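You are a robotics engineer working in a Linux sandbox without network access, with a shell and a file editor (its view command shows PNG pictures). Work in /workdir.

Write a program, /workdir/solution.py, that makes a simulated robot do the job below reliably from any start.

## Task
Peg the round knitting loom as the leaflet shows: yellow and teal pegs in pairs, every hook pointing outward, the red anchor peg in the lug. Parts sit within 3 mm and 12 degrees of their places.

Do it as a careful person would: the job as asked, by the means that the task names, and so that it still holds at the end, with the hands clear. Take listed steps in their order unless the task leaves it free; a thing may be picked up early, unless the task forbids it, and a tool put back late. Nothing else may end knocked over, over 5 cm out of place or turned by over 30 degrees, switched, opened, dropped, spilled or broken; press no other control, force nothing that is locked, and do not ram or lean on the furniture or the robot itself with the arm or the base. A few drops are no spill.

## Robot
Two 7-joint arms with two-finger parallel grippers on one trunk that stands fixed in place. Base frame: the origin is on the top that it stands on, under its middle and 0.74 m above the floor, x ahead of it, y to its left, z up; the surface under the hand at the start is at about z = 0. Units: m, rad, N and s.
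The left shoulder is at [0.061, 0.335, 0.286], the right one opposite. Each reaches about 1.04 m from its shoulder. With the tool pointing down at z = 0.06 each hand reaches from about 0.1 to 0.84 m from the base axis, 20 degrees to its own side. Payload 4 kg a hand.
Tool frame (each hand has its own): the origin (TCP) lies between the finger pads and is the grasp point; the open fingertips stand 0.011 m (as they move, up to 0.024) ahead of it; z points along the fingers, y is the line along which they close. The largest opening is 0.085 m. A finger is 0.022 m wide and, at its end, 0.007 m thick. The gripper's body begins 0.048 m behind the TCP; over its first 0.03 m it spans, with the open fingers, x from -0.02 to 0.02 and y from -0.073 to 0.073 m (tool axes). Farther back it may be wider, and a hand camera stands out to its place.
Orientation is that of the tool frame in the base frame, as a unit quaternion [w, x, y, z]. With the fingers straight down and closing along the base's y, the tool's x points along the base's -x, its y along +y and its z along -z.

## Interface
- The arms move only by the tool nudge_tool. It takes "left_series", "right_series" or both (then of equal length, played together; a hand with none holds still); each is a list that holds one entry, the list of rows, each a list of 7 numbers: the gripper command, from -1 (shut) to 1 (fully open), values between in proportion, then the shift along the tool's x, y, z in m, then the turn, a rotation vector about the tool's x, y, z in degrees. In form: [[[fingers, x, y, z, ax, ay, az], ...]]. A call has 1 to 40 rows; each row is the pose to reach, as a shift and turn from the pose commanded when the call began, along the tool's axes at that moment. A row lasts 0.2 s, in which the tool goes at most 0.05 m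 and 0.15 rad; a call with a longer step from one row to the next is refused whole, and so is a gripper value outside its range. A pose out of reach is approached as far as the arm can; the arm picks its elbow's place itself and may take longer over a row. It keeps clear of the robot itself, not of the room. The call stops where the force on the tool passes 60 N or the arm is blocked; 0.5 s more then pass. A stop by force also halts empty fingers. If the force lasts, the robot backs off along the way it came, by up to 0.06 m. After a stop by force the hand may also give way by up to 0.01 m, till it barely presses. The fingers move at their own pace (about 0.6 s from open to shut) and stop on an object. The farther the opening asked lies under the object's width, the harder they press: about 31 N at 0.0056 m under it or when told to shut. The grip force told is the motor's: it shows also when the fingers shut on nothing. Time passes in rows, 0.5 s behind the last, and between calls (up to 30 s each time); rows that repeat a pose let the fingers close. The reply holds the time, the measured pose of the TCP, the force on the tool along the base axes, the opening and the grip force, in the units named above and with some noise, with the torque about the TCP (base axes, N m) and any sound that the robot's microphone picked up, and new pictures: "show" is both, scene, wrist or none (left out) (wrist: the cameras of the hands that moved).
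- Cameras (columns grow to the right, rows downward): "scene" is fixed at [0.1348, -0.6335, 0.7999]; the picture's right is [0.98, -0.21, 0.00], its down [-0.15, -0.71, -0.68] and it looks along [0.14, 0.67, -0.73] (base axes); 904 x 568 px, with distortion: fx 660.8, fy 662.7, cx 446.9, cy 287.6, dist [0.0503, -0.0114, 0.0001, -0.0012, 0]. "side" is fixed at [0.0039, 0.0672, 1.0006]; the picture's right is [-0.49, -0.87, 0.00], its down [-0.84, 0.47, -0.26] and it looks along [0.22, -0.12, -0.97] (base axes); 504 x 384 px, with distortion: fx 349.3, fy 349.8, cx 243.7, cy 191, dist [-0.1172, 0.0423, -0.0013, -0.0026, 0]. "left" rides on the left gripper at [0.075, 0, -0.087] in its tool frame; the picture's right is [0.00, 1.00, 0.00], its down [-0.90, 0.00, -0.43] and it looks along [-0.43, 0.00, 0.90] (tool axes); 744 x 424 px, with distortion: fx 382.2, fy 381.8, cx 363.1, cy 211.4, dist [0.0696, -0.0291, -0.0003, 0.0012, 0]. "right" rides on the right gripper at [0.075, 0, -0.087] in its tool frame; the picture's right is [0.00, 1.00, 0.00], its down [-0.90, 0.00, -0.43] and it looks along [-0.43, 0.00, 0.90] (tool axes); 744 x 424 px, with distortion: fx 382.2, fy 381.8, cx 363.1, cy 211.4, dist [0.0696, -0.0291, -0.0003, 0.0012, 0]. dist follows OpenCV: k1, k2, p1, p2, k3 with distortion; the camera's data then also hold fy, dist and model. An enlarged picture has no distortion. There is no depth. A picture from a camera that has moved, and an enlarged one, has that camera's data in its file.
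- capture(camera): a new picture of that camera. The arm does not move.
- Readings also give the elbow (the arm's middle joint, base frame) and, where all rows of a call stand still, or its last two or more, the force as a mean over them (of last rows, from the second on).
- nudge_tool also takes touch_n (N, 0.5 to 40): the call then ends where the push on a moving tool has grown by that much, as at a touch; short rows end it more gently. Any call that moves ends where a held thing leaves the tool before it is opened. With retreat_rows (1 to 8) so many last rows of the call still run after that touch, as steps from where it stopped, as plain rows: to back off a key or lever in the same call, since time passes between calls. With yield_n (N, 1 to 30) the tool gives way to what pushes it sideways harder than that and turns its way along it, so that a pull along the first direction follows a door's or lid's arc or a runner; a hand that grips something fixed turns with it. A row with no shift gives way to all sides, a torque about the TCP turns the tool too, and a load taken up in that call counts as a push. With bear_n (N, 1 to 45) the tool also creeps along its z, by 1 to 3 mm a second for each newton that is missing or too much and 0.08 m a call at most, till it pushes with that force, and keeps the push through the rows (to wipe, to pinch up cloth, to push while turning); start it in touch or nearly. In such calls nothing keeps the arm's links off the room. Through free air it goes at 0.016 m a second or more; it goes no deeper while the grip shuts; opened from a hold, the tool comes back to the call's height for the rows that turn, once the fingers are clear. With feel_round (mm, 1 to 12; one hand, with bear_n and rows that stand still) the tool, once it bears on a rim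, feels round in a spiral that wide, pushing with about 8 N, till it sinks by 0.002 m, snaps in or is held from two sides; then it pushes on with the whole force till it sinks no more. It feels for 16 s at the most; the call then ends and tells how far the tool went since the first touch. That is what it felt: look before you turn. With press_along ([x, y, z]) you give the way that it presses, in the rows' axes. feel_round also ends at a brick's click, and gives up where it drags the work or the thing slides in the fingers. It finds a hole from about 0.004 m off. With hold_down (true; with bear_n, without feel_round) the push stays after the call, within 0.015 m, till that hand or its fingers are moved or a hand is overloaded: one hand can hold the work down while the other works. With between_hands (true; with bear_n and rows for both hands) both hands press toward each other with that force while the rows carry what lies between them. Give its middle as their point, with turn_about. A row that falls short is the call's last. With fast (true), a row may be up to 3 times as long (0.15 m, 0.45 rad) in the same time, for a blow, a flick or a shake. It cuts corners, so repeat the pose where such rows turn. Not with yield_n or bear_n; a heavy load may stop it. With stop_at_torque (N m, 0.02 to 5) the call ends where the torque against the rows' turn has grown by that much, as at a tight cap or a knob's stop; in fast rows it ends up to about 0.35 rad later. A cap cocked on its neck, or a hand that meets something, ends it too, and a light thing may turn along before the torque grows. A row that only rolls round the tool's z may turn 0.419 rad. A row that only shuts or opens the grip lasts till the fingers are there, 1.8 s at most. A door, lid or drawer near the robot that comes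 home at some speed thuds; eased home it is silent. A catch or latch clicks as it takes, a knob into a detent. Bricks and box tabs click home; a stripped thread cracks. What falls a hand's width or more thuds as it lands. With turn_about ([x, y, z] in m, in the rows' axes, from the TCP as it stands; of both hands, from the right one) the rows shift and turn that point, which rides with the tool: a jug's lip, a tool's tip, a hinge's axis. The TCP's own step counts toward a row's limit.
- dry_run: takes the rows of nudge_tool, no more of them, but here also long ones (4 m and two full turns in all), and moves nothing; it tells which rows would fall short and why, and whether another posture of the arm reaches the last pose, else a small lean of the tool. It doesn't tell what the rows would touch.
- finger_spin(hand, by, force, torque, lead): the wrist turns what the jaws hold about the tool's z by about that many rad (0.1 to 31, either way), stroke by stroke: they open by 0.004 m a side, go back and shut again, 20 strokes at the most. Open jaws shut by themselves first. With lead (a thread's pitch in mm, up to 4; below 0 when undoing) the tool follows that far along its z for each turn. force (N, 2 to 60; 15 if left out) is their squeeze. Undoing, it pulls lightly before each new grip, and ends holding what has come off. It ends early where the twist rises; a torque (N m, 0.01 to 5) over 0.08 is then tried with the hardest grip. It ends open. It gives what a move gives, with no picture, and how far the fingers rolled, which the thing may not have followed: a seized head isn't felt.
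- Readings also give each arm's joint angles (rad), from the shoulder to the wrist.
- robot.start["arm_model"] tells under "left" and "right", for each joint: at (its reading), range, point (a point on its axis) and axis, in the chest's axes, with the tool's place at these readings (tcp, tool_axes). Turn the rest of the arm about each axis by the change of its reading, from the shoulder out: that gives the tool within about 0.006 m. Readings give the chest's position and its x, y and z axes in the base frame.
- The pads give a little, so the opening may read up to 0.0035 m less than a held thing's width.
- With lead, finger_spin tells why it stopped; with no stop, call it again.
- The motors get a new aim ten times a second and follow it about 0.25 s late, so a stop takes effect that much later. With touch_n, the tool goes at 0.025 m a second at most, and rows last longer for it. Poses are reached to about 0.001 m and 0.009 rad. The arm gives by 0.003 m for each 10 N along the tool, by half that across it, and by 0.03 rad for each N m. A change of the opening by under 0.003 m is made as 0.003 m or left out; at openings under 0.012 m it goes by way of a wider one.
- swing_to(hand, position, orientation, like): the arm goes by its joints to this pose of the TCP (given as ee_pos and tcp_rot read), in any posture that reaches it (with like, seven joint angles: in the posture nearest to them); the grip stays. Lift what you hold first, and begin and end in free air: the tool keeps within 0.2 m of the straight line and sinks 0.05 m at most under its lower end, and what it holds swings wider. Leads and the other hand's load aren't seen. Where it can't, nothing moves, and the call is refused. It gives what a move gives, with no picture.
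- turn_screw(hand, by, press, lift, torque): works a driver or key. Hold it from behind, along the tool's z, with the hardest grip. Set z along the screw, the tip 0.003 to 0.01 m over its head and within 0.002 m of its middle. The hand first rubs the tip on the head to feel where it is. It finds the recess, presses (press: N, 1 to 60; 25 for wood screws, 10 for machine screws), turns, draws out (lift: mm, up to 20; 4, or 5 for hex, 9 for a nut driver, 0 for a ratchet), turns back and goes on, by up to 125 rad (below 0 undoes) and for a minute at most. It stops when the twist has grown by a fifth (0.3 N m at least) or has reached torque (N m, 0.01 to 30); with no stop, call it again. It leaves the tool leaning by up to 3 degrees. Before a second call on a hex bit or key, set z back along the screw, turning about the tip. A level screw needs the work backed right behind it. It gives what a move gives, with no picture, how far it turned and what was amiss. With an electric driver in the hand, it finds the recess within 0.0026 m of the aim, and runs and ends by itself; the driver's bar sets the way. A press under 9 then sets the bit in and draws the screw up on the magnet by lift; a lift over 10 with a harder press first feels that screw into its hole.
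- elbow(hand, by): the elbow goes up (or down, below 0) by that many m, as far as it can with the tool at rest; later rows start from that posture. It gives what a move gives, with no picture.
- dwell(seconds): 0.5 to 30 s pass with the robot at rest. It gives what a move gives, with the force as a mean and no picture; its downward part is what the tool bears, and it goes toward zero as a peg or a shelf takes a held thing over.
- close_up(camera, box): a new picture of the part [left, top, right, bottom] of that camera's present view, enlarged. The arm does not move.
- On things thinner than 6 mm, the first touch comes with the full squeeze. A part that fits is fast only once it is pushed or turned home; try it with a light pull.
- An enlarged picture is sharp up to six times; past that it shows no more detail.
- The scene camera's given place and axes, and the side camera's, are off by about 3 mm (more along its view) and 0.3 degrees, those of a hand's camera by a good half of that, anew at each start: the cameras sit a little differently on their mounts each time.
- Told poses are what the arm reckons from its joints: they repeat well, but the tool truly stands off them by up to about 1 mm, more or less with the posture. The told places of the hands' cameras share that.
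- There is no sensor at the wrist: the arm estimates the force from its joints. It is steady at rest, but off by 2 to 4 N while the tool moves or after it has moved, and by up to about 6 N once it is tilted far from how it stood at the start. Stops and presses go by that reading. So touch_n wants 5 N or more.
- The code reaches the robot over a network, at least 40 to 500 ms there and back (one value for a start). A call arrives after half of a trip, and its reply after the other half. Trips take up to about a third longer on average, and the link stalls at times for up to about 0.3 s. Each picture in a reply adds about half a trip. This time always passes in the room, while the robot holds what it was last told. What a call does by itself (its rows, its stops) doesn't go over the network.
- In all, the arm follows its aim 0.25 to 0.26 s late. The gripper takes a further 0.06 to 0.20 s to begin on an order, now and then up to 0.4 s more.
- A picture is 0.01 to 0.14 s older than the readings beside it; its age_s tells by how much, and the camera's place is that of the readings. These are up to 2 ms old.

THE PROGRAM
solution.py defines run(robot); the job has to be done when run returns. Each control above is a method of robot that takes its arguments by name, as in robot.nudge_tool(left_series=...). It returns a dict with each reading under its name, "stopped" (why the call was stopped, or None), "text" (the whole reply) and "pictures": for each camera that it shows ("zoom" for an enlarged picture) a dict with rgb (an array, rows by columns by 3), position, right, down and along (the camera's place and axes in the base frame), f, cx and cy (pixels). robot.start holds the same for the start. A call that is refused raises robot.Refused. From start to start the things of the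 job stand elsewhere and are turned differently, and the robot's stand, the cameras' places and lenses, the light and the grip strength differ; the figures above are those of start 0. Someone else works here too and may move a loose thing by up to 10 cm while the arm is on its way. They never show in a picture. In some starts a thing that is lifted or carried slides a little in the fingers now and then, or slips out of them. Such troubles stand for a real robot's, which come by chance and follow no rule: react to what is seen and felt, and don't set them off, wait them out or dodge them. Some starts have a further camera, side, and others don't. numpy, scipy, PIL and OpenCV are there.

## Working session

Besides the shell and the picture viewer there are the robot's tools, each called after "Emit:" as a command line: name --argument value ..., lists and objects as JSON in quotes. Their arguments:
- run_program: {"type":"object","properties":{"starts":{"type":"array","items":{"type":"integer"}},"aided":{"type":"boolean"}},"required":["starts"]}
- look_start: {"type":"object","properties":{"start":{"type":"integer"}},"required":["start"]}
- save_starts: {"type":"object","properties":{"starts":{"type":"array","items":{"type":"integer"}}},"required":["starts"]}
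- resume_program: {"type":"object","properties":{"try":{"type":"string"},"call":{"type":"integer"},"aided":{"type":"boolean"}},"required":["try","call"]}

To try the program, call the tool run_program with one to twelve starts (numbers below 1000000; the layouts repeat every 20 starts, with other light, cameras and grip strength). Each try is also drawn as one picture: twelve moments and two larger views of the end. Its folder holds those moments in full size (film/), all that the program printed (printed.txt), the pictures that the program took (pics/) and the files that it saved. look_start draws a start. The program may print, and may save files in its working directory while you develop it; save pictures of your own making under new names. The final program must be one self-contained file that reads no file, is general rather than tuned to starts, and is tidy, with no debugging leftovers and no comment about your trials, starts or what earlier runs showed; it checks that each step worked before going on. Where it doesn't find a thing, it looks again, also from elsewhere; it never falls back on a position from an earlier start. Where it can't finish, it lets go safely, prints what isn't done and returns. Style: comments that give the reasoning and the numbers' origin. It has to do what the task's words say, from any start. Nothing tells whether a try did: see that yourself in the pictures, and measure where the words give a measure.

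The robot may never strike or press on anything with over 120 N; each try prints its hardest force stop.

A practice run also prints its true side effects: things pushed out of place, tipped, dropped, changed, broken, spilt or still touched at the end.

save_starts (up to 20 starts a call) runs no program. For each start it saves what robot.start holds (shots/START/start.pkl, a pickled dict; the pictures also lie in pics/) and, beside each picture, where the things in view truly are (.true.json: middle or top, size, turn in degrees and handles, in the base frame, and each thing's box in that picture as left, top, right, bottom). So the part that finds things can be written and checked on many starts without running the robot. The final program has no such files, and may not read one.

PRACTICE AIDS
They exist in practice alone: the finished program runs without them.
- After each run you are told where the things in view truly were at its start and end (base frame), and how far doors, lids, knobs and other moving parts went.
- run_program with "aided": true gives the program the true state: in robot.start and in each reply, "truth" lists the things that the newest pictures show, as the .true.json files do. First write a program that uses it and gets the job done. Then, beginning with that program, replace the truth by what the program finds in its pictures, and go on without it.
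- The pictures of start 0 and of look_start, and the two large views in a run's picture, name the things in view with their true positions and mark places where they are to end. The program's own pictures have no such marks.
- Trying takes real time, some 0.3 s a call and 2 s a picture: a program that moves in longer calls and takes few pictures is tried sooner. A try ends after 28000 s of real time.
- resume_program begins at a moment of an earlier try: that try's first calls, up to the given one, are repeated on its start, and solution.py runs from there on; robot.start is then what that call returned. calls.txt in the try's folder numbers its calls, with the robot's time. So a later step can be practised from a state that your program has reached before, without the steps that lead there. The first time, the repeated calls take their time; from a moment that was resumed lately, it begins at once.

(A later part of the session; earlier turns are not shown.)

```bash
cd /workdir; cat src/b_vision.py
```

```text
# ---------------------------------------------------------------------------------------- pictures

# Pictures are flattened onto a map of the table: cells of 2 mm, rows along y, columns along x.
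CELL, MAP_CORNER, MAP_SIZE = 2 * MM, np.array([0.0, -0.7]), (350, 700)


class View:
    """An enlarged picture from a hand's camera; such pictures have no distortion."""

    def __init__(self, hand, picture):
        self.hand, self.tool = hand, hand.pose
        self.f, self.centre = picture["f"], np.array([picture["cx"], picture["cy"]])
        self.rgb = picture["rgb"].astype(np.float32) / 255
        self.colours = colour_maps(self.rgb)
        self.open = self.past(self.tool, finger_boxes(hand.width))

    @property
    def camera(self):
        return self.tool @ self.hand.mount

    def project(self, points):
        local = apply(inv(self.camera), points)
        return self.centre + self.f * local[..., :2] / np.maximum(local[..., 2:], 0.01)

    def scale(self, T):
        """Pixels per m at the pose T."""
        return self.f / max((inv(self.camera) @ T)[2, 3], 0.05)

    def blank(self, mask, points):
        hull = cv2.convexHull(np.round(self.project(points)).astype(np.int32))
        cv2.fillConvexPoly(mask, hull, 0)

    def past(self, tool, boxes):
        """The part of the picture that these boxes of a hand at this pose leave open."""
        mask = np.ones(self.rgb.shape[:2], np.uint8)
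        for box in corners(boxes):
            self.blank(mask, apply(tool, box))
        return mask

    def without(self, pegs):
        """The part of the picture that neither the fingers nor these pegs cover."""
        mask = self.open.copy()
        for peg in pegs:
            for piece in peg.shape.pieces[peg.sunk:]:
                # Widened by 2 mm, for the error of a pose that was measured from elsewhere.
                self.blank(mask, np.vstack([apply(peg.pose, piece) + step * 2 * MM
                                            for step in (X, -X, Y, -Y, Z)]))
        return mask

    def flatten(self, image, height):
        """The image as it falls on the map, for things at that height."""
        lens = np.array([[self.f, 0, self.centre[0]], [0, self.f, self.centre[1]], [0, 0, 1]])
        cells = np.array([[CELL, 0, MAP_CORNER[0]], [0, CELL, MAP_CORNER[1]],
                          [0, 0, height], [0, 0, 1]])
        return cv2.warpPerspective(image.astype(np.float32), lens @ inv(self.camera)[:3] @ cells,
                                   MAP_SIZE, flags=cv2.INTER_LINEAR | cv2.WARP_INVERSE_MAP)

    def edges(self, uv, normals, reach, colour, least):
        """The edges within `reach` pixels along each normal: their offsets and strengths (0 to 1).

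        With a colour, an edge counts as far as that colour lies inside it and not outside, but
        by `least` in any case.
        """
        offsets = np.arange(-reach - 4, reach + 4.01, 0.5)
        line = uv[:, None] + offsets[:, None] * normals[:, None]
        across = (normals[:, ::-1] * [1, -1])[:, None]

        def profile(image):
            return np.mean([cv2.remap(image, (line + k * across).astype(np.float32), None,
                                      cv2.INTER_LINEAR, borderMode=cv2.BORDER_REPLICATE)
                            for k in (-1, 0, 1)], axis=0)

        rgb = profile(self.rgb)
        slope = norm(ndimage.gaussian_filter1d(rgb, 1.8, axis=1, order=1), axis=2)
        before, after = np.roll(slope, 1, 1), np.roll(slope, -1, 1)
        peak = (slope > before) & (slope >= after) & (np.abs(offsets) <= reach)
        # Contrast is taken relative to the brightness, so that shade and sun count alike.
        strength = peak * ramp(slope / (rgb.max(2) + 0.15), 0.006, 0.04)
        if colour:
            share = profile(self.colours[colour])
            fall = np.roll(share, 6, 1) - np.roll(share, -6, 1)
            strength *= np.maximum(ramp(fall, -0.02, 0.5), least)
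        # A parabola through the three samples round a peak places it between them.
        return offsets + (before - after) / np.minimum(before - 2 * slope + after, -1e-9) / 4, strength


def colour_maps(rgb):
    """How surely (0 to 1) each pixel shows a peg of each colour, or the blue mat.

    Measured hues: red -5 to 8, ring 14 to 29, racks and table from 27, yellow 36 to 50, teal 150
    to 185 (down to 90 where it mirrors wood) and mat 200 to 218. Yellow differs from wood in
    (G - B) / R: 0.5 against 0.3 at most.
    """
    smooth = cv2.GaussianBlur(rgb, (0, 0), 0.8)
    hue, saturation, value = cv2.split(cv2.cvtColor(smooth, cv2.COLOR_RGB2HSV))
    lit = ramp(value, 0.05, 0.12)

    def near(middle, full, none):
        return lit * ramp(np.abs((hue - middle + 180) % 360 - 180), none, full)

    yellowness = (smooth[..., 1] - smooth[..., 2]) / (value + 0.01)
    return {"yellow": near(50, 18, 24) * ramp(yellowness, 0.27, 0.42),
            "teal": near(138, 50, 60) * ramp(saturation, 0.12, 0.3),
            "red": near(-10, 18, 24) * ramp(saturation, 0.2, 0.4),
            "mat": near(215, 20, 30) * ramp(saturation, 0.04, 0.12)}


def fit(views, shape, start, spread, colour=None, sunk=False, pivot=0.0, masks=None):
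    """Move a shape from the pose `start` until its outline lies on the edges in the views.

    `spread` tells how far off the start may be: mm along and degrees about the shape's own axes,
    at the point `pivot` up its z. Every outline point is drawn to the edges near it, and "near"
    shrinks step by step to a quarter of a millimetre, which sheds the false ones. Returns the
    pose, and the share of the outline that found an edge.
    """
    def posed(state):
        step = state * spread
        return start @ shift(step[:3] * MM + Z * pivot) @ turn(step[3:]) @ shift(-Z * pivot)

    masks = masks or [view.open for view in views]
    state, support = np.zeros(6), 0.0
    widest = max(1.5, *spread[:3], 0.5 * max(spread[3:5]), 0.15 * spread[5])
    for near in np.r_[np.geomspace(widest, 0.25, 7), 0.25]:
        T, nudged = posed(state), [posed(state + 0.01 * unit) for unit in np.eye(6)]
        rates, pulls, weights = [], [], []
        for view, mask in zip(views, masks):
            points, normals = shape.outline(view, T, sunk)
            uv = view.project(apply(T, points))
            seen = ndimage.map_coordinates(mask, uv.T[::-1], order=0) > 0
            if not seen.any():
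                continue
            points, normals, uv = points[seen], normals[seen], uv[seen]
            per_mm = view.scale(T) * MM
            width = max(near * per_mm, 0.6)
            # A peg's flat top is glossy, and may show the grey of the hand instead of its colour.
            least = 0.6 * (points[:, 2:] > shape.length - 2 * MM) if colour else 0
            offsets, strength = view.edges(uv, normals, int(3 * width) + 1, colour, least)
            strength = strength * np.exp(-0.5 * (offsets / width) ** 2)
            total = strength.sum(1)
            pulls.append((strength * offsets).sum(1) / (total + 1e-6) / width)
            weights.append(total / (total + 0.2))
            rates.append(np.c_[tuple(((view.project(apply(N, points)) - uv) * normals).sum(1)
                                     for N in nudged)] / 0.01 / width)
        if sum(map(len, weights)) < 30:
            return start, 0.0
        rate, pull, weight = map(np.concatenate, (rates, pulls, weights))
        support = ramp(weight, 0, 0.6).mean()
        state += np.linalg.solve(rate.T * weight @ rate + np.eye(6), rate.T * weight @ pull - state)
    return posed(state), support


def colour_on_map(views, masks, colour, heights):
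    """For each cell of the map, the mean of a colour over these heights and how often it was seen."""
    total, seen = 0, 0
    for view, mask in zip(views, masks):
        for height in heights:
            total = total + view.flatten(view.colours[colour] * mask, height)
            seen = seen + view.flatten(mask, height)
    return total / np.maximum(seen, 0.5 * len(heights)), seen / len(heights)


def peaks(score, least, apart):
    """The places (x, y) of the map's highest scores, best first."""
    score, found = score.copy(), []
    while score.max() > least:
        cell = cv2.minMaxLoc(score)[3]
        found.append(MAP_CORNER + CELL * np.array(cell))
        cv2.circle(score, cell, round(apart / CELL), 0, -1)
    return found


def band_mean(image, inner, outer):
    """The mean of the map over a ring of these radii (mm) round each cell."""
    cells = np.arange(-50, 51) * CELL / MM
    radius = np.hypot(*np.meshgrid(cells, cells))
    kernel = ((radius >= inner) & (radius <= outer)).astype(np.float32)
    return cv2.filter2D(image, -1, kernel / kernel.sum())


def best(fits):
    return max(fits, key=lambda result: result[1])


def spot_ring(views):
    """Where the mat shows a ring-shaped gap: mat in the middle and all round, none between."""
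    mat, seen = colour_on_map(views, [view.open for view in views], "mat", [RING_TOP])
    other = np.minimum(seen, 1) * (1 - mat)
    score = band_mean(mat, 0, 45) * band_mean(other, 53, 76) * band_mean(mat, 83, 95)
    return [np.r_[xy, RING_TOP] for xy in peaks(score, 0.3, 0.1)]


def measure_ring(views, middle, pegs):
    """The ring's pose as each of the close views has it, or None if they don't show it."""
    rings = []
    for view in views:
        # The twelve sockets give the yaw but for a multiple of 30 degrees.
        masks = [view.without(pegs)]
        ring, _ = best(fit([view], RING, upright(middle, yaw), [4, 4, 2, 0.05, 0.05, 4], masks=masks)
                       for yaw in range(-15, 15, 5))
        ring, support = fit([view], RING, ring, [2, 2, 2, 0.05, 0.05, 1], masks=masks)
        if support < 0.55:
            return None
        yaw = heading((inv(rings[0]) @ ring)[:, 0]) if rings else 0
        rings.append(ring @ turn(Z * -30 * round(yaw / 30)))

    def lug_score(yaw):
        """The lug settles the rest: no mat just inside its border, and a dark hole in its middle."""
        score = 0
        for view, ring in zip(views, rings):
            def mean(image, radius):
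                uv = view.project(apply(ring @ turn(Z * yaw) @ SOCKETS[-1][1], layers((circle(radius), 14))))
                return ndimage.map_coordinates(image.astype(np.float32), uv.T[::-1], order=0).mean()
            grey = view.rgb.max(2)
            score += (mean(view.open, 10) * (1 - mean(view.colours["mat"], 10))
                      * (1 - mean(grey, 1.5) / (mean(grey, 10) + 0.01)))
        return score

    yaw = max(range(0, 360, 30), key=lug_score)
    return [ring @ turn(Z * yaw) for ring in rings] if lug_score(yaw) > 0.15 else None


def within_kit(ring, xy):
    """Whether a place is on or beside the board, and short of the leaflet with its coloured drawings."""
    x, y, _ = apply(inv(ring), np.r_[xy, 0])
    return -0.25 < x < 0.21 and abs(y) < 0.52


def spot_racked(views, colour, ring):
    """The loom pegs of this colour that stand in the racks, the surest first."""
    heights = RACK_TOP + np.arange(4, 45, 5) * MM
    score = band_mean(colour_on_map(views, [view.open for view in views], colour, heights)[0], 0, 5)
    found = []
    for xy in peaks(score, 0.4, 0.025):
        if within_kit(ring, xy) and ground(ring, xy) > MAT + MM:
            # The racks' sockets take a tenon two ways only: along the ring's x or against it.
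            starts = [upright(np.r_[xy, RACK_TOP - PegShape.TENON], heading(sense * ring[:, 0]))
                      for sense in (1, -1)]
            T, support = best(fit(views, LOOM_PEG, start, [2, 2, 0.1, 0.1, 0.1, 1], colour, sunk=True)
                              for start in starts)
            if support > 0.45:
                found.append(Peg(colour, T, sunk=True))
    return found


def ground(ring, xy):
    """The height of what stands still at a place."""
    points = apply(ring, FURNITURE)
    return points[norm(points[:, :2] - xy, axis=1) < 3 * MM, 2].max(initial=0)


def spot_strays(view, colour, ring, known):
    """Rough places of patches of this colour that no known peg explains."""
    height = MAT + 12 * MM
    patch = view.flatten(view.colours[colour] * view.without(known), height)
    # A peg fills a disc of 5 mm radius, but never most of one of 30 mm, as a cloth would.
    score = band_mean(patch, 0, 5) * (band_mean(patch, 0, 30) < 0.55)
    places = []
    for xy in peaks(score * (0.5 + band_mean(patch, 0, 20)), 0.3, 0.06):
        if within_kit(ring, xy):
            places.append(np.r_[xy, height])
    return places


def likely_axes(views, masks, colour, guess):
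    """(middle, axis) that suit a peg's colour best: if it stands, if it leans and if it lies."""
    length, scales = SHAPES[colour].length, [view.scale(shift(guess)) for view in views]
    # Above zero in the colour, below zero outside it, and zero where a picture can't tell.
    images = [cv2.GaussianBlur((view.colours[colour] - 0.5) * mask, (0, 0), 3 * MM * scale)
              for view, mask, scale in zip(views, masks, scales)]

    def at(image, uv):
        return ndimage.map_coordinates(image, np.moveaxis(uv, -1, 0)[::-1], order=0)

    middles = np.mgrid[-50:51:2.5, -50:51:2.5, 4:60:2.5].reshape(3, -1).T * MM + guess * [1, 1, 0]
    depth = sum(at(image, view.project(middles)) for view, image in zip(views, images))
    middles = middles[np.argsort(-depth)[:800]]
    for slopes in ((10, 20, 30), (40, 50, 60), (70, 80, 90)):
        axes = np.array([(turn(Z * azimuth) @ turn(Y * slope))[:3, 2]
                         for slope in slopes for azimuth in range(0, 360, 10)])
        score = 0
        for view, image, scale in zip(views, images, scales):
            # The colour has to lie along the axis, and neither 12 mm beside it nor past its ends.
            low, high = (view.project(middles[:, None] + end * length * axes) for end in (-0.45, 0.45))
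            line = np.linspace(low, high, 5)
            on = (high - low) / (norm(high - low, axis=2, keepdims=True) + 1e-6) * 12 * MM * scale
            aside = on[..., ::-1] * [1, -1]
            around = np.concatenate([line + aside, line - aside, [low - on, high + on] * 3])
            score = score + at(image, line).mean(0) - at(image, around).mean(0)
        # No part of the peg is under the table.
        score[middles[:, None, 2] < 0.5 * length * axes[:, 2]] = -np.inf
        which, way = np.unravel_index(score.argmax(), score.shape)
        yield middles[which], axes[way]


def measure_stray(views, colour, guess, ring, known):
    """A peg that may stand, lean or lie, from close views all round, and the fit's support."""
    shape, found = SHAPES[colour], []
    masks, half = [view.without(known) for view in views], shape.length / 2
    standing, *others = likely_axes(views, masks, colour, guess)
    for (middle, axis), sense, roll in itertools.product([standing, *others], (1, -1), range(0, 360, 60)):
        start = shift(middle) @ frame(sense * axis, Z) @ turn(Z * roll) @ shift(-Z * half)
        T, support = fit(views, shape, start, [3, 3, 5, 8, 8, 25], colour, False, half, masks)
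        found.append((Peg(colour, T), support))
    # A peg that stands is known to be plumb and on the ground or in a socket, which is surer.
    xy = standing[0][:2]
    top = ground(ring, xy)
    sunk = bool(top > MAT + MM)
    for yaw in range(0, 360, 30):
        start = upright(np.r_[xy, top - sunk * shape.TENON], yaw)
        T, support = fit(views, shape, start, [3, 3, 0.5, 0.2, 0.2, 15], colour, sunk, masks=masks)
        found.append((Peg(colour, T, sunk), support + 0.08))
    peg = best(found)[0]
    return peg, remeasure(views, peg, masks)


def remeasure(views, peg, masks=None):
    """Bring a peg's pose up to date from views of where it should be. Returns the fit's support."""
    spread = [2, 2, 0.3, 0.5, 0.5, 5] if tilt(peg.pose) < 3 else [0.6, 0.6, 0.6, 0.4, 0.4, 4]
    # A tenon goes into a socket either way round, so the hook is checked too.
    same, turned = (fit(views, peg.shape, peg.pose @ turn(Z * yaw), spread, peg.colour, peg.sunk,
                        peg.shape.length / 2, masks) for yaw in (0, 180))
    peg.pose, support = turned if turned[1] > same[1] + 0.05 and peg.shape is LOOM_PEG else same
    return support


def measure_held(view, hand, sunk=False):
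    """The pose, in its tool frame, of the peg that a hand holds, and the fit's support.

    The peg can slide and turn between the pads, so the fit also starts from where that may have
    brought it.
    """
    held, tool = hand.held, hand.pose
    # A hand's own camera looks in between the pads, and nothing hides the peg from it.
    masks = [np.ones_like(view.open)]
    if view.hand is not hand:
        nearer = int(apply(inv(tool), view.camera[:3, 3])[1] < 0)
        masks = [view.open & view.past(tool, np.split(finger_boxes(hand.width), 2)[nearer][:2])]
    pivot = np.clip(-held.pose[:3, 3] @ held.pose[:3, 2], 0, held.shape.length)

    def attempt(x, z, pitch, roll):
        start = tool @ shift([x * MM, 0, z * MM]) @ turn(Y * pitch) @ held.pose @ turn(Z * roll)
        return fit([view], held.shape, start, [2, 2, 2, 3, 3, 8], held.colour, sunk, pivot, masks)

    slides = list(itertools.product((-5, 0, 5), (-5, 0, 5, 10), (-12, 0, 12), [0]))
    slides += [(0, 0, 0, roll) for roll in (-60, -30, 30, 60, 90)]
    far = list(itertools.product((-10, 0, 10), (-5, 5, 15), (-40, -25, 25, 40), [0]))
    T, support = attempt(0, 0, 0, 0)
    for starts, enough in ((slides, 0.93), (far, 0.75)):
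        if support < enough:
            slid = best(attempt(*start) for start in starts)
            if slid[1] > support + 0.04:
                T, support = slid
    return inv(tool) @ T, support
```

```bash
cd /workdir; cat src/c_hand.py; sed -n 1,300p src/d_job.py
```

```text
# ---------------------------------------------------------------------------------------- the arms

# With the TCP this high, a carried peg's tip clears the tops of the seated pegs by 25 mm.
TRAVEL_HEIGHT = 0.16


def raised(T, height=TRAVEL_HEIGHT):
    return shift(Z * max(height - T[2, 3], 0)) @ T


class Hand:
    """One arm with its gripper and its camera. `held` is a Peg whose pose is in the tool frame."""

    def __init__(self, robot, name):
        self.robot, self.name, self.side = robot, name, {"left": 1, "right": -1}[name]
        self.reply = start = robot.start
        self.aim, self.opening, self.held = self.pose, OPEN, None
        self.mount, self.lens = MOUNT, start["pictures"][name]
        self.barred = []        # joint angles of poses that the arm failed to get to

        model = start["arm_model"][name]
        chest = pose(np.array(start["chest axes"]).T, start["chest position"])
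        self.zero, self.limits = np.array(model["at"]), np.array(model["range"])
        self.pivots = apply(chest, np.array(model["point"]))
        self.axes = np.array(model["axis"]) @ chest[:3, :3].T
        self.axes /= norm(self.axes, axis=1)[:, None]
        tool = chest @ pose(np.array(model["tool_axes"]).T, model["tcp"])
        self.tool = shift(tool[:3, 3]) @ turn(turn_of(tool))
        # Until the board is found, the one place known to be free is straight ahead of the shoulder.
        self.rest_y = self.pivots[0, 1]

    @property
    def pose(self):
        rotation = Rotation.from_quat(np.roll(self.reply[self.name + "_tcp_rot"], -1))
        return pose(rotation.as_matrix(), self.reply[self.name + "_ee_pos"])

    @property
    def width(self):
        return self.reply[self.name + "_grip_width"]

    @property
    def grips(self):
        """Whether the shut fingers have something between them; a tenon reads over 4 mm."""
        return self.opening == SHUT and self.width > 4 * MM

    @property
    def rest(self):
        """Out to the side and high up: clear of the other hand and of all that stands there."""
        return shift([0.36, self.rest_y, 0.28]) @ pointing_down(0, 0)

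    @property
    def parked(self):
        return np.allclose(self.aim, self.rest)

    def forward(self, joints):
        """The tool's pose at these joint angles, and the joints' pivots and axes."""
        T, pivots, axes = np.eye(4), [], []
        turns = Rotation.from_rotvec(self.axes * (joints - self.zero)[:, None]).as_matrix()
        for rotation, pivot, axis in zip(turns, self.pivots, self.axes):
            pivots.append(apply(T, pivot))
            axes.append(T[:3, :3] @ axis)
            T = T @ pose(rotation, pivot - rotation @ pivot)
        return T @ self.tool, np.array(pivots), np.array(axes)

    def joints(self, goal):
        """The joint angles for a tool pose with the elbow straight up, or None.

        Joint 3 stays at zero for that, which keeps the elbow off the trunk and the other arm.
        """
        wrist = goal[:3, 3] - 0.31 * goal[:3, 2] - self.pivots[0]
        joints = np.array([np.radians(heading(wrist)) * self.axes[0, 2], 0.4, 0, 1.9, 0, 0.85, 0])
        T, _, axes = self.forward(joints)
        joints[6] = np.radians(heading((inv(T) @ goal)[:, 0])) * (axes[6] @ T[:3, 2])
        for _ in range(25):
            T, pivots, axes = self.forward(joints)
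            error = np.r_[goal[:3, 3] - T[:3, 3], 0.3 * np.radians(turn_of(goal @ inv(T)))]
            if norm(error) < 2 * MM:
                return (joints + np.pi) % (2 * np.pi) - np.pi
            rate = np.vstack([np.cross(axes, T[:3, 3] - pivots).T, 0.3 * axes.T]) * [1, 1, 0, 1, 1, 1, 1]
            step = rate.T @ np.linalg.solve(rate @ rate.T + 1e-4 * np.eye(6), error)
            joints += step * min(1, 0.5 / np.abs(step).max())
        return None

    def strain(self, goal):
        """A cost that grows as a pose brings a joint near its limit, and is infinite out of reach."""
        joints = self.joints(goal)
        if joints is None or any(np.abs(joints - barred).max() < 0.15 for barred in self.barred):
            return np.inf
        margin = np.minimum(joints - self.limits[:, 0], self.limits[:, 1] - joints).min()
        return np.exp(-margin / 0.08) if margin > 0.03 else np.inf

    def crossing(self, goal):
        """A cost for reaching across in front of the other arm, which is allowed but not liked."""
        return ramp(-self.side * goal[1, 3], 0.05, 0.25)

    def call(self, control, goal, give, **arguments):
        """Send a move. It has failed if it was stopped, or ended more than `give` off its goal."""
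        try:
            self.reply = control(**arguments)
        except self.robot.Refused as refusal:
            raise Setback(f"the {self.name} arm refused a move: {refusal}")
        miss = inv(goal) @ self.pose
        if self.reply["stopped"] or norm(miss[:3, 3]) > give or norm(turn_of(miss)) > 4:
            # The robot's next rows then count from where the tool is, not from the goal.
            self.aim = self.pose
            raise Setback(self.reply["stopped"] or f"the {self.name} arm fell short of a pose")
        self.aim = goal

    def move(self, *goals, opening=None, step=0.03, give=4 * MM, **options):
        """Go straight from goal to goal, by at most `step` and 8 degrees a row, and settle."""
        self.opening = self.opening if opening is None else opening
        rows, here = [], self.aim
        for goal in goals:
            way, spin = goal[:3, 3] - here[:3, 3], turn_of(inv(here) @ goal)
            count = int(max(norm(way) / step, norm(spin) / 8)) + 1
            rows += [shift(way * k / count) @ here @ turn(spin * k / count) for k in range(1, count + 1)]
            here = goal
        rows.append(here)
        # Twenty rows turn less than half a circle, so their rotation vectors don't wrap round.
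        for first in range(0, len(rows), 20):
            part = rows[first:first + 20]
            series = [[2 * self.opening / OPEN - 1, *T[:3, 3].tolist(), *turn_of(T).tolist()]
                      for T in inv(self.aim) @ part]
            self.call(self.robot.nudge_tool, part[-1], give, **{self.name + "_series": [series]}, **options)

    def feel(self, *goals):
        """Go slowly, and end at a touch: 12 N, well over the force reading's error of 6 N."""
        with contextlib.suppress(Setback):
            self.move(*goals, step=0.01, give=15 * MM, touch_n=12)

    def set_fingers(self, opening):
        self.move(self.aim, opening=opening, give=15 * MM)

    def open_aloft(self, opening):
        """Set the fingers' opening, but only once they are up and clear of the pegs."""
        if self.opening != opening:
            if self.aim[2, 3] < TRAVEL_HEIGHT:
                self.move(raised(self.aim))
            self.set_fingers(opening)

    def travel(self, goal):
        """Rise, cross over everything, and come down to the goal."""
        start, over = raised(self.aim), raised(goal)
        first, last = self.joints(start), self.joints(over)
        if last is None:
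            raise Setback(f"the {self.name} arm can't reach a pose")
        if self.held and self.held.hangs and first is not None:
            # Rows keep a peg plumb on its way. Those that the joints would take stay in reach.
            between = [raised(self.forward(joints)[0], min(start[2, 3], over[2, 3]))
                       for joints in np.linspace(first, last, 6)[1:-1]]
            self.move(start, *(between if np.abs(first - last).max() > 0.3 else []), over, goal)
            return
        if start[2, 3] > self.aim[2, 3] + 5 * MM:
            self.move(start)
        try:
            self.swing(over, last)
        except Setback:
            # The robot finds no way for some long swings, but does for each half of them.
            halfway = (self.reply[self.name + "_joint angles"] + last) / 2
            self.barred.append(last)
            self.swing(raised(self.forward(halfway)[0]), halfway)
            self.swing(over, last)
            self.barred.pop()
        if over[2, 3] > goal[2, 3]:
            self.move(goal)

    def swing(self, goal, joints):
        """Go to a pose by the joints. Unlike rows, this sets the elbow, so it stays off the room."""
        turned = np.roll(Rotation.from_matrix(goal[:3, :3]).as_quat(), 1)
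        self.call(self.robot.swing_to, goal, 4 * MM, hand=self.name, like=joints.tolist(),
                  position=goal[:3, 3].tolist(), orientation=turned.tolist())

    def park(self):
        if not self.parked:
            self.travel(self.rest)

    def look(self, point, zoom):
        """A picture centred on a point, as far as the camera's field allows."""
        local = apply(inv(self.pose @ self.mount), point)
        middle = [self.lens["cx"], self.lens["cy"]] + self.lens["f"] * local[:2] / local[2]
        size = np.array(self.lens["rgb"].shape[1::-1])
        half = size / zoom / 2
        middle = np.clip(middle, half, size - half)
        reply = self.robot.close_up(camera=self.name, box=np.r_[middle - half, middle + half].tolist())
        self.reply = {**self.reply, **reply}
        return View(self, reply["pictures"]["zoom"])


# ----------------------------------------------------------------------------------------- the job

# The fingers open 2.5 mm a side round a peg: more than the error of its measured place, and less
# than the 5 mm that they have between two neighbours on the ring.
SLACK = 5 * MM
# How far short of a grip the hand stops for its last look.
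STAND_OFF = 35 * MM
# How far over its seat a peg is measured: its tip is then 8 mm over the socket.
HOVER = PegShape.TENON + 8 * MM
# The hands keep within 0.15 m of the board's ends, since the table may stand against a wall.
ELBOW_ROOM = BOARD_END + 0.15
# Wide views as (x, y toward the hand's side, azimuth toward that side). The first two take in all
# that the hand can reach in front of the robot; the others look behind things, from other sides.
STATIONS = [(0.24, 0.2, 0), (0.42, 0.2, 0), (0.32, 0.0, -60), (0.32, 0.35, 50), (0.32, 0.0, 40),
            (0.18, 0.1, -40), (0.32, 0.35, -60)]


def span(shape, grip):
    """How wide a peg is where the pads pass it, on their way to this grip."""
    x, y, z = apply(inv(grip), shape.surface).T
    return 2 * np.abs(y[(np.abs(x) < 13 * MM) & (z < FINGERTIP + 2 * MM)]).max(initial=6 * MM)


def backed_off(tool, distance=STAND_OFF):
    return tool @ shift(-Z * distance)


def cheapest(options):
    """The option, of those given as (cost, option), that costs least; None if none is possible."""
    cost, option = min(options, key=lambda pair: pair[0], default=(np.inf, None))
    return option if cost < np.inf else None


class Job:
    def __init__(self, robot):
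        self.hands = [Hand(robot, name) for name in ("left", "right")]
        self.ring, self.survey_due = None, True
        self.pegs = []                          # those whose place is known, but for a held one
        self.last_seen = None                   # where a peg that went missing was before
        self.tried = []                         # where loose pegs were gone for since the last was set
        self.lost = dict.fromkeys(SHAPES, 0)    # how many a whole search did not turn up

    # ------------------------------------------------------------------------------ what is known

    def is_home(self, peg, index):
        """Whether a peg sits in this socket, a little better than the 3 mm and 12 degrees asked."""
        colour, socket = SOCKETS[index]
        off = inv(self.ring @ socket) @ peg.pose
        # The anchor is round, so only a loom peg has a way to point.
        angle = tilt(off) if peg.shape is ANCHOR_PEG else norm(turn_of(off))
        return peg.colour == colour and norm(off[:3, 3]) < 2.5 * MM and angle < 10

    def seated(self, peg):
        return any(self.is_home(peg, index) for index in range(len(SOCKETS)))

    def empty(self, colour):
        return [index for index, (wanted, _) in enumerate(SOCKETS)
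                if wanted == colour and not any(self.is_home(peg, index) for peg in self.pegs)]

    def loose(self, colour):
        return [peg for peg in self.pegs if peg.colour == colour and not self.seated(peg)]

    def missing(self, colour):
        return len(self.empty(colour)) - len(self.loose(colour))

    def forget(self, peg):
        self.pegs.remove(peg)
        self.last_seen = peg.middle

    def other(self, hand):
        return self.hands[hand is self.hands[0]]

    def obstacles(self, but=None, above=-1):
        """Points on all that stands or lies there, but for one peg, and over a height."""
        furniture = FURNITURE[FURNITURE[:, 2] > above - RING_TOP]
        return np.vstack([apply(self.ring, furniture), TRUNK]
                         + [peg.surface for peg in self.pegs if peg is not but])

    def crowding(self, tool, opening, but=None):
        """A cost that grows as the hand nears something, and is infinite within half a mm."""
        _, y, z = apply(tool, corners(hand_boxes(opening))).T
        room = min(z.min(), ELBOW_ROOM - np.abs(y - self.ring[1, 3]).max(),
                   clearance(tool, opening, self.obstacles(but, z.min() - 10 * MM)))
        return np.exp(-room / MM) if room > 0.5 * MM else np.inf

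    # ------------------------------------------------------------------------------------ looking

    def go(self, hand, goal):
        """Only one hand works over the board at a time."""
        self.other(hand).park()
        hand.travel(goal)

    def look_from(self, hand, target, azimuth, slant, distance, zoom):
        """A view of the target from this side and angle off plumb; None if out of reach."""
        tool = pointing_down(azimuth, slant - CAMERA_SLANT)
        tool = shift(target - apply(tool @ MOUNT, Z * distance)) @ tool
        if hand.strain(tool) > 0.5 or (self.ring is not None and self.crowding(tool, OPEN) > 0.001):
            return None
        # Wide open, the fingers stand out of the picture's middle.
        hand.open_aloft(OPEN)
        self.go(hand, tool)
        return hand.look(target, zoom)

    def wide_views(self, stations):
        for hand, (x, y, azimuth) in stations:
            target = np.array([x, y * hand.side, MAT])
            view = self.look_from(hand, target, azimuth * hand.side, 15, 0.4, 1)
            if view:
                yield view

    def close_views(self, hand, target, azimuths, slant):
        """Views about 0.2 m high of a place, from those of these sides that the hand gets to."""
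        views = (self.look_from(hand, target, azimuth * hand.side, slant, 0.25, 1.3)
                 for azimuth in azimuths)
        return [view for view in views if view]

    def survey(self):
        """Find the ring, set both cameras right by it, and find the pegs."""
        wide = []
        for stations in (STATIONS[:2], STATIONS[2:]):
            wide += self.wide_views(itertools.product(self.hands, stations))
            if any(self.take_stock(middle) for middle in spot_ring(wide)[:2]):
                self.survey_due = False
                self.search("red", wide)
                return
        raise Setback("the ring was not found")

    def take_stock(self, middle):
        """Measure the ring and the racks' pegs from close by. Returns False if no ring is there."""
        rings, views = [], []
        for hand in self.hands:
            hand.rest_y = middle[1] + hand.side * BOARD_END
        for hand in self.hands[::-1]:
            rings.append(self.calibrate(hand, middle))
            if rings[-1] is None:
                return False
            # A hook's way shows best from its side, so the racks are seen across.
            racks = apply(rings[-1], np.array([-35, 220 * hand.side, 15]) * MM)
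            views += self.close_views(hand, racks, (60, -60), 25)
        ring = shift((rings[1] - rings[0])[:3, 3] / 2) @ rings[0]
        # If the ring was moved since an earlier survey, the pegs that are home went with it.
        self.pegs = [Peg(peg.colour, ring @ inv(self.ring) @ peg.pose, sunk=True)
                     for peg in self.pegs if self.seated(peg)]
        self.ring = ring
        for colour in ("yellow", "teal"):
            self.pegs += spot_racked(views, colour, ring)[:self.missing(colour)]
        return True

    def calibrate(self, hand, middle):
        """Correct a camera's place on its hand, and return the ring's pose; None if it isn't seen.

        A camera that sits off its told place sees the ring off by as much, and that error turns
        with the hand while the ring stays. The ring's known height, weighted tenfold, does the rest.
        """
        views = self.close_views(hand, middle, (-70, 0, 70), 15)
        rings = measure_ring(views, middle, self.pegs) if len(views) > 1 else None
        if rings is None:
            return None
        terms = np.vstack([np.c_[np.eye(3), -view.camera[:3, :3]] for view in views]
                          + [np.r_[10 * Z, 0, 0, 0]])
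        seen = np.concatenate([ring[:3, 3] for ring in rings] + [[10 * RING_TOP]])
        answer = np.linalg.lstsq(terms, seen, rcond=None)[0]
        if np.abs(terms @ answer - seen).max() > 2 * MM:
            return None
        hand.mount = hand.mount @ shift(answer[3:])
        return upright(answer[:3], heading(sum(ring[:, 0] for ring in rings)))

    def look_round(self):
        """Wide views of all the board, beginning where a peg was last seen."""
        stations = list(itertools.product(self.hands, STATIONS))
        if self.last_seen is not None:
            x, y, _ = self.last_seen
            stations.sort(key=lambda station: station[0].side * y < 0)
            hand = stations[0][0]
            stations.insert(0, (hand, (x, y * hand.side, 0)))
        return self.wide_views(stations)

    def search(self, colour, views):
        """Follow up this colour's patches in the views until one proves to be a peg."""
        tried = []
        for view in views:
            for guess in spot_strays(view, colour, self.ring, self.pegs)[:3]:
                # A place gets a second chance, with the other hand, before it counts as no peg.
                before = sum(norm(guess - place) < 0.03 for place in tried)
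                if before < 2:
                    tried.append(guess)
                    peg = self.examine(colour, guess, self.hands[int(guess[1] < 0) ^ before])
                    if peg:
                        self.pegs.append(peg)
                        return True
        return False

    def examine(self, colour, guess, hand):
        """The peg at a place, or None. If part of it is hidden, it is also seen from more above."""
        ahead, views, peg, support = heading(guess - hand.pivots[0]), [], None, 0
        for slant, sides in ((35, (-75, 0, 75)), (15, (110, 20, -70))):
            more = (self.look_from(hand, guess, ahead + side, slant, 0.27, 2) for side in sides)
            views += filter(None, more)
            if len(views) > 1:
                peg, support = measure_stray(views, colour, guess, self.ring, self.pegs)
                if support > 0.8:
                    break
        return peg if support > 0.5 else None

    # ----------------------------------------------------------------------------------- planning

    def seats(self, sockets):
        """The poses of a peg that is home in these sockets. The anchor fits either way round."""
        return [self.ring @ SOCKETS[index][1] @ turn(Z * yaw) for index in sockets
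                for yaw in ((0, 180) if SOCKETS[index][0] == "red" else (0,))]

    def rack_seats(self):
        """The poses of a peg in the racks' free sockets."""
        seats = [self.ring @ socket @ turn(Z * yaw) for socket in RACK_SOCKETS for yaw in (0, 180)]
        return [seat for seat in seats if all(
            norm(peg.surface[:, :2] - seat[:2, 3], axis=1).min() > 12 * MM for peg in self.pegs)]

    def seat_cost(self, hand, seat, grip, opening, but=None):
        tool = seat @ grip
        cost = hand.strain(tool)
        if cost < np.inf:
            cost += hand.strain(raised(tool)) + self.crowding(tool, opening, but)
        return cost

    def pick_cost(self, hand, peg, grip):
        tool, opening = peg.pose @ grip, span(peg.shape, grip) + SLACK
        # A tool more than 45 degrees off plumb would bring the forearm down among the things.
        cost = self.crowding(tool, opening, peg) if tool[2, 2] < -0.7 else np.inf
        if cost < np.inf:
            cost += hand.strain(tool) + hand.strain(raised(backed_off(tool)))
        if cost < np.inf:
            cost += max(self.crowding(backed_off(tool, part * STAND_OFF), opening, peg)
                        for part in (0.5, 1))
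        return cost + hand.crossing(tool)

    def plan_standing(self, pegs):
        """(hand, peg, grip, seats) for one of these standing pegs of one colour; or None.

        All of them are matched to the sockets at once, since the sockets that are hard for one
        arm have to be left to the pegs on the other side.
        """
        shape, sockets = pegs[0].shape, self.empty(pegs[0].colour)
        grips = head_grips(shape)
        # The first three grips nearly always do, and are quick to try.
        for count in (3, len(grips)):
            ways = list(itertools.product(self.hands, grips[:count]))
            picks = np.array([[self.pick_cost(hand, peg, grip) + dislike
                               for hand, (dislike, grip) in ways] for peg in pegs])
            seats = np.array([[min(self.seat_cost(hand, seat, grip, shape.width + SLACK, pegs[0])
                                   for seat in self.seats([index]))
                               for hand, (_, grip) in ways] for index in sockets])
            costs, plans = picks[:, None] + seats, []
            for i, j in zip(*linear_sum_assignment(np.minimum(costs.min(2), 100))):
                if costs[i, j].min() < np.inf:
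                    hand, (_, grip) = ways[costs[i, j].argmin()]
                    plans.append((hand, pegs[i], grip, self.seats([sockets[j]])))
            if plans:
                # The hand that is out goes on, to spare a change of arms.
                return min(plans, key=lambda plan: plan[0].parked)
        return None

    def plan_lifting(self, peg):
        """(hand, peg, grip, no seats) for a peg that can't go straight to its socket; or None.

        A grip that the other hand can take the peg from is best. Failing that any will do, and
        the peg is put down again where there is more room.
        """
        grips, options = head_grips(peg.shape) if tilt(peg.pose) < 12 else lying_grips(peg), []
        for (dislike, grip), hand in itertools.product(grips, self.hands):
            cost = self.pick_cost(hand, peg, grip) + dislike
            if cost < np.inf:
                options.append((cost, (hand, peg, grip, [])))
            # The grips come best first, so a few dozen possible ones are choice enough.
            if len(options) == 40:
                break
        for _, (hand, _, grip, _) in sorted(options, key=lambda option: option[0])[:12]:
            if self.plan_hand_over(hand, Peg(peg.colour, inv(grip)), peg):
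                return hand, peg, grip, []
        return cheapest(options)

    def plan_drag(self, peg):
        """(hand, its pose on top of the peg, way) for drawing a peg to more room; or None."""
        things, ways = self.obstacles(peg, MAT + MM), []
        axis = apply(peg.pose, np.linspace(0 * Z, peg.shape.length * Z, 12))
        nearest = KDTree(things)
        for xy in np.vstack([circle(distance * MM, 16) for distance in (15, 25, 35, 50)]):
            way = np.r_[xy, 0]
            gaps = nearest.query(np.linspace(axis, axis + way, 12))[0].min(1)
            if gaps.min() > min(gaps[0], 8 * MM) - MM:
                # The hand widens by about 0.6 mm for each mm of height, so tall things count more.
                room = (norm((things - peg.middle - way)[:, :2], axis=1) - 0.6 * things[:, 2]).min()
                ways.append((norm(way) / 20 - room, way))
        under = norm((peg.surface - peg.middle)[:, :2], axis=1) < 11 * MM
        top = np.r_[peg.middle[:2], peg.surface[under, 2].max()]
        for _, way in sorted(ways, key=lambda option: option[0])[:12]:
            options = []
            for hand, azimuth, lean in itertools.product(self.hands, range(0, 360, 45), (0, 15, 30)):
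                tool = shift(top) @ pointing_down(heading(way) + azimuth, lean) @ shift(-Z * FINGERTIP)
                path = [backed_off(tool), tool, shift(way / 2) @ tool, shift(way) @ tool]
                cost = max(self.crowding(T, SHUT, peg) + hand.strain(T) for T in path)
```

```bash
cd /workdir; sed -n 300,641p src/d_job.py
```

```text
                cost = max(self.crowding(T, SHUT, peg) + hand.strain(T) for T in path)
                cost += hand.strain(raised(tool)) + hand.crossing(tool)
                # A plumb fingertip, drawn along its width, stays on a rolling peg longest.
                options.append((cost + lean / 50 + azimuth % 180 / 500, (hand, tool, way)))
            if cheapest(options):
                return cheapest(options)
        return None

    def plan_hand_over(self, giver, held, but=None):
        """The giver's pose and the taker's grip for passing a peg on head first; or None."""
        taker, opening = self.other(giver), held.shape.width + SLACK
        body = np.vstack([np.mgrid[tuple(slice(low, high, 10j) for low, high in box.T)]
                          .reshape(3, -1).T for box in hand_boxes(span(held.shape, inv(held.pose)))])
        # The peg is held out in front of the robot, its head slanting up toward the taker.
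        shown = [shift([0.36, 0, 0.24]) @ turn(Z * azimuth * taker.side) @ turn(Y * slope)
                 @ inv(frame(held.pose[:3, 2], Z)) @ shift(-held.middle)
                 for azimuth in (90, 60, 120, 30) for slope in (45, 30, 60)]
        shown = [(giver.strain(tool) + self.crowding(tool, OPEN), tool) for tool in shown]
        options = []
        for dislike, grip in head_grips(held.shape):
            taking = held.pose @ grip
            room = min(clearance(backed_off(taking, distance), opening, body)
                       for distance in (0, 0.02, 0.05))
            if room > 2 * MM:
                cost = dislike + np.exp(-room / (3 * MM)) + min(
                    self.seat_cost(taker, seat, grip, opening, but)
                    for seat in self.seats(self.empty(held.colour)))
                options += [(cost + strain + taker.strain(tool @ taking)
                             + taker.strain(tool @ backed_off(taking, 0.1)), (tool, grip))
                            for strain, tool in shown if cost + strain < np.inf]
        return cheapest(options)

    # ------------------------------------------------------------------------------------- acting

    def take(self, hand, peg, grip):
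        """From the stand-off, go in and shut the fingers on a peg."""
        goal, opening = peg.pose @ grip, hand.opening
        hand.feel(backed_off(goal, STAND_OFF - 5 * MM), goal)
        reached = hand.pose
        # Fingertips that meet the mat beside a lying peg are as deep as they need be.
        if norm(reached[:3, 3] - goal[:3, 3]) > 2.5 * MM:
            raise Setback(f"the fingers met something on their way to a {peg.colour} peg")
        hand.set_fingers(SHUT)
        if not hand.grips:
            hand.set_fingers(opening)
            raise Setback(f"the fingers shut on no {peg.colour} peg")
        hand.held = Peg(peg.colour, inv(reached) @ peg.pose)

    def pick(self, hand, peg, grip):
        """Look at a peg once more from close by, since it may have been moved, and lift it."""
        expected = peg.pose
        hand.open_aloft(span(peg.shape, grip) + SLACK)
        self.go(hand, backed_off(expected @ grip))
        if remeasure([hand.look(peg.middle, 2.2)], peg) < 0.55:
            self.forget(peg)
            raise Setback(f"a {peg.colour} peg is not where it was seen")
        if norm(turn_of(inv(expected) @ peg.pose)) > 20:
            raise Setback(f"a {peg.colour} peg is turned otherwise than it seemed")
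        self.forget(peg)
        if not peg.sunk:
            # A loose peg's roll about its axis is the least sure, and the grip need not follow it.
            grip = turn(Z * turn_of(inv(peg.pose) @ expected)[2]) @ grip
        self.take(hand, peg, grip)
        way = peg.pose[:3, 2] if peg.sunk else -hand.aim[:3, 2]
        hand.move(shift(way * 20 * MM) @ hand.aim, step=0.007)

    def drag(self, peg):
        """Press the shut fingertips lightly on a fallen peg and draw it away. False if they can't."""
        plan = self.plan_drag(peg)
        if plan is None:
            return False
        hand, tool, way = plan
        self.forget(peg)
        hand.open_aloft(SHUT)
        self.go(hand, backed_off(tool))
        # Asked 2.5 mm deeper than the peg's top, the fingertips bear on it with about 8 N.
        hand.feel(shift(-Z * 2.5 * MM) @ tool)
        # They sink a little on the way, to keep in touch with a peg that rolls under them.
        hand.feel(shift(way - Z * 4.5 * MM) @ tool)
        hand.move(shift(Z * STAND_OFF) @ hand.aim, step=0.012)
        return True

    def see_held(self, hand, looker=None, sunk=False):
        """Measure the peg in a hand, by default with that hand's own camera. Returns the view."""
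        # The head is the nearer end and fills more of the picture, so the middle lies toward it.
        middle = apply(hand.pose @ hand.held.pose, Z * (hand.held.shape.length - 30 * MM))
        view = (looker or hand).look(middle, 1.8)
        T, support = measure_held(view, hand, sunk)
        if support < 0.55 or not hand.grips:
            raise Setback(f"the {hand.held.colour} peg can't be made out in the fingers")
        hand.held.pose = T
        return view

    def see_seat(self, view, seat, peg):
        """A seat as a view of the peg has it, so that the two share the arm's small errors."""
        if norm(seat[:3, 3] - self.ring[:3, 3]) > 0.12:
            return seat     # A rack's socket: the ring is out of the picture.
        mask = view.without(self.pegs + [peg])
        ring, support = fit([view], RING, self.ring, [1.5, 1.5, 0.7, 0.05, 0.05, 0.5], masks=[mask])
        self.survey_due = support < 0.55
        if self.survey_due:
            raise Setback("the ring is not where it was seen")
        return ring @ inv(self.ring) @ seat

    def insert(self, hand, seats):
        """Set a peg that is held by its head in one of these seats. False if none suits the grip."""
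        held = hand.held

        def check_room():
            """The peg may have turned in the fingers, and the hand has to turn as much."""
            if self.seat_cost(hand, seat, inv(held.pose), held.shape.width) == np.inf:
                raise Setback(f"the {held.colour} peg has shifted too far in the fingers")

        seat = cheapest((self.seat_cost(hand, seat, inv(held.pose), held.shape.width + SLACK / 2),
                         seat) for seat in seats)
        if seat is None:
            return False
        self.go(hand, raised(seat @ inv(held.pose)))
        self.see_held(hand)
        # One view tells least how far off the tip is along its line of sight, so further tries
        # go a little nearer and farther. The chamfers take in about 2 mm.
        for nudge in (0, 0, 1.5, -1.5):
            check_room()
            hand.move(shift(Z * HOVER) @ seat @ inv(held.pose))
            view = self.see_held(hand)
            check_room()
            seen = self.see_seat(view, seat, Peg(held.colour, view.tool @ held.pose))
            if self.push_home(hand, shift(view.tool[:3, 0] * [1, 1, 0] * nudge * MM) @ seen):
                self.let_go(hand, seat)
                return True
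            hand.move(shift(Z * HOVER) @ hand.pose, step=0.008)
        raise Setback(f"the {held.colour} peg does not go into its socket")

    def push_home(self, hand, seat):
        """Lower the tenon into its socket, and tell whether it went in.

        The arm gives 3 mm for each 10 N, so a block shows as a lag behind the pose asked.
        """
        goal = seat @ inv(hand.held.pose)
        lag = hand.aim[:3, 3] - hand.pose[:3, 3]

        def lowered(height, step):
            hand.move(shift(Z * height + lag) @ goal, step=step, give=15 * MM)
            return hand.pose[2, 3] - goal[2, 3]

        lowered(PegShape.TENON + 4 * MM, 0.01)
        # Asked 6 mm into the socket, a tip that stands on the rim bears some 20 N and no more.
        # Asked 3 mm past its seat, a peg is pushed home with 10 N.
        if lowered(8 * MM, 0.002) > 11.5 * MM or lowered(-3 * MM, 0.003) > 3 * MM:
            return False
        hand.move(shift(Z * 2.5 * MM) @ hand.aim, give=15 * MM)
        # A peg that slid up in the fingers would feel the same, so it has to be seen down there.
        self.see_held(hand, sunk=True)
        return (inv(seat) @ hand.pose @ hand.held.pose)[2, 3] < 5 * MM

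    def let_go(self, hand, seat):
        """Open, rise, and see how the peg sits."""
        peg = Peg(hand.held.colour, seat, sunk=True)
        self.release(hand, Z)
        view = hand.look(peg.middle, 2)
        seen = self.see_seat(view, seat, peg)
        T, support = fit([view], peg.shape, seen, [0.5, 0.5, 3, 1.5, 1.5, 4], peg.colour, sunk=True)
        if support < 0.55:
            raise Setback(f"the {peg.colour} peg does not stand in its socket")
        peg.pose = seat @ inv(seen) @ T
        self.pegs.append(peg)
        self.tried = []

    def release(self, hand, way):
        hand.held, self.last_seen = None, hand.pose[:3, 3]
        hand.set_fingers(hand.width + SLACK)
        hand.move(shift(way * STAND_OFF) @ hand.aim, step=0.012)

    def hand_over(self, giver):
        """Pass a peg on to the other hand, which takes its head. False if there is no way to."""
        taker, held = self.other(giver), giver.held
        plan = self.plan_hand_over(giver, held)
        if plan is None:
            return False
        tool, grip = plan
        planned = tool @ held.pose @ grip
        self.go(giver, tool)
        taker.open_aloft(held.shape.width + SLACK)
        taker.travel(backed_off(planned, 0.1))
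        try:
            # The giver's own camera sees little of a peg across its pads, so the taker measures.
            taker.move(backed_off(planned, STAND_OFF + 10 * MM))
            self.see_held(giver, taker)
            peg = Peg(held.colour, giver.pose @ held.pose)
            change = inv(planned) @ peg.pose @ grip
            if norm(change[:3, 3]) > 6 * MM or norm(turn_of(change)) > 15:
                raise Setback(f"the {held.colour} peg has shifted in the fingers")
            self.take(taker, peg, grip)
            self.release(giver, -giver.aim[:3, 2])
        finally:
            taker.move(backed_off(taker.aim, 0.05), backed_off(planned, 0.1))
        giver.park()
        self.see_held(taker)
        return True

    def lay_down(self, hand):
        """Put a held peg down on free mat, standing or lying as it is held, for a fresh start."""
        held = hand.held
        axis = held.pose[:3, 2]
        level = inv(frame(axis, X)) if held.hangs else frame(X, -Z) @ inv(frame(axis, Z))
        opening, points = hand.width + SLACK, self.obstacles(above=MAT + MM)
        underside = np.vstack([held.surface, *corners(hand_boxes(hand.width))])
        options = []
        # The mat is free along a strip between the ring and the leaflet.
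        for y, yaw in itertools.product(np.arange(-0.3, 0.31, 0.05), (0, 90, 180, 270)):
            spot = apply(self.ring, np.array([0.135, y, MAT - RING_TOP]))
            tool = turn(Z * yaw) @ level
            base = np.r_[apply(tool, held.middle)[:2], apply(tool, underside)[:, 2].min()]
            tool = shift(spot - base) @ tool
            room = norm(points[:, :2] - spot[:2], axis=1).min()
            cost = hand.strain(tool) + hand.strain(raised(tool)) + hand.crossing(tool)
            cost += self.crowding(shift(Z * 3 * MM) @ tool, opening) + 10 * np.exp(-room / 0.02)
            options.append((cost + norm(spot - hand.aim[:3, 3]), tool))
        tool = cheapest(options)
        if tool is None:
            raise Setback(f"there is no room to put the {held.colour} peg down")
        self.go(hand, shift(Z * STAND_OFF) @ tool)
        # The last millimetre past the mat makes sure that the peg rests on it before it is let go.
        hand.feel(shift(-Z * MM) @ tool)
        self.release(hand, Z)

    def deliver(self, hand, seats):
        """Bring a held peg on its way. One that keeps failing is put away, to be taken afresh."""
        held = hand.held
        held.tries += 1
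        if held.hangs:
            done = (held.tries <= 3 and self.insert(hand, seats)
                    or held.tries <= 5 and self.insert(hand, self.rack_seats()))
        else:
            done = held.tries <= 3 and self.hand_over(hand)
        if not done:
            self.lay_down(hand)

    # ------------------------------------------------------------------------------- the whole job

    def fetch(self, plan):
        """Carry out a plan for taking a peg up. Returns False if there is no plan."""
        if plan is None:
            return False
        hand, peg, grip, seats = plan
        self.pick(hand, peg, grip)
        self.deliver(hand, seats)
        return True

    def retrieve(self, peg):
        """Go for a peg that is in no socket. Returns False if nothing can be done about it."""
        tries = sum(norm(peg.middle - place) < 10 * MM for place in self.tried)
        if tries >= 6:
            return False
        self.tried.append(peg.middle)
        # The same grip would keep failing in the same way, so every third try shifts the peg.
        return (tries % 3 == 2 and self.drag(peg)
                or self.fetch(self.plan_standing([peg]) or self.plan_lifting(peg))
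                or self.drag(peg))

    def advance(self, colour):
        """Bring one more peg of this colour on its way. Returns False if none can be moved."""
        racked = [peg for peg in self.loose(colour) if peg.sunk]
        # A fallen peg comes first, as it may lie in the way of the others.
        return (any(self.retrieve(peg) for peg in self.loose(colour) if not peg.sunk)
                or racked and self.fetch(self.plan_standing(racked))
                or any(self.fetch(self.plan_lifting(peg)) for peg in racked))

    def step(self):
        """Do the next thing that is to be done. Returns False if there is none."""
        for hand in self.hands:
            if hand.held:
                self.deliver(hand, self.seats(self.empty(hand.held.colour)))
                return True
        if self.survey_due:
            self.survey()
        # Every peg is found before another is moved, so that the hands keep clear of all of them.
        for colour in SHAPES:
            if self.missing(colour) > self.lost[colour]:
                if not self.search(colour, self.look_round()):
                    self.lost[colour] = self.missing(colour)
                return True
        return any(self.advance(colour) for colour in SHAPES if self.empty(colour))

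    def regroup(self):
        """After a setback, get the hands straight up out of the things, and note what they hold."""
        for hand in self.hands:
            where = hand.pose[:3, 3]
            if hand.held and not hand.grips:
                hand.held, self.last_seen = None, where
            try:
                if where[2] < TRAVEL_HEIGHT - 5 * MM:
                    hand.move(raised(hand.aim), step=0.02)
            except Setback as setback:
                print("While lifting the hand:", setback)

    def inspect(self):
        """Measure the ring's pegs from three sides, and forget any that isn't seen in its place."""
        hand = min(self.hands, key=lambda hand: hand.parked)
        views = self.close_views(hand, self.ring[:3, 3] + Z * 0.02, (70, 0, -70), 20)
        for peg in [peg for peg in self.pegs if self.seated(peg)]:
            others = [other for other in self.pegs if other is not peg]
            if remeasure(views, peg, [view.without(others) for view in views]) < 0.45:
                self.forget(peg)

    def work(self):
        """Do the leaflet's steps. After a setback the work goes on from what is then seen."""
        inspected = False
        # Thirteen pegs take thirteen steps, and each one that falls takes three to ten more.
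        for _ in range(80):
            try:
                if self.step():
                    inspected = False
                elif inspected:
                    return
                else:
                    self.inspect()
                    inspected = True
            except Setback as setback:
                print("Setback:", setback)
                self.regroup()

    def finish(self):
        """Put down whatever is still held, take the hands away, and tell what isn't done."""
        for hand in self.hands:
            try:
                if hand.held:
                    self.lay_down(hand)
                hand.park()
            except Setback as setback:
                print("While clearing the hands:", setback)
        undone = [f"{len(self.empty(colour))} {colour}" for colour in SHAPES if self.empty(colour)]
        print(f"Not done: {', '.join(undone)} not set." if undone
              else "Done: all 13 pegs are seen in their sockets.")


def run(robot):
    job = Job(robot)
    try:
        job.work()
    finally:
        job.finish()
```

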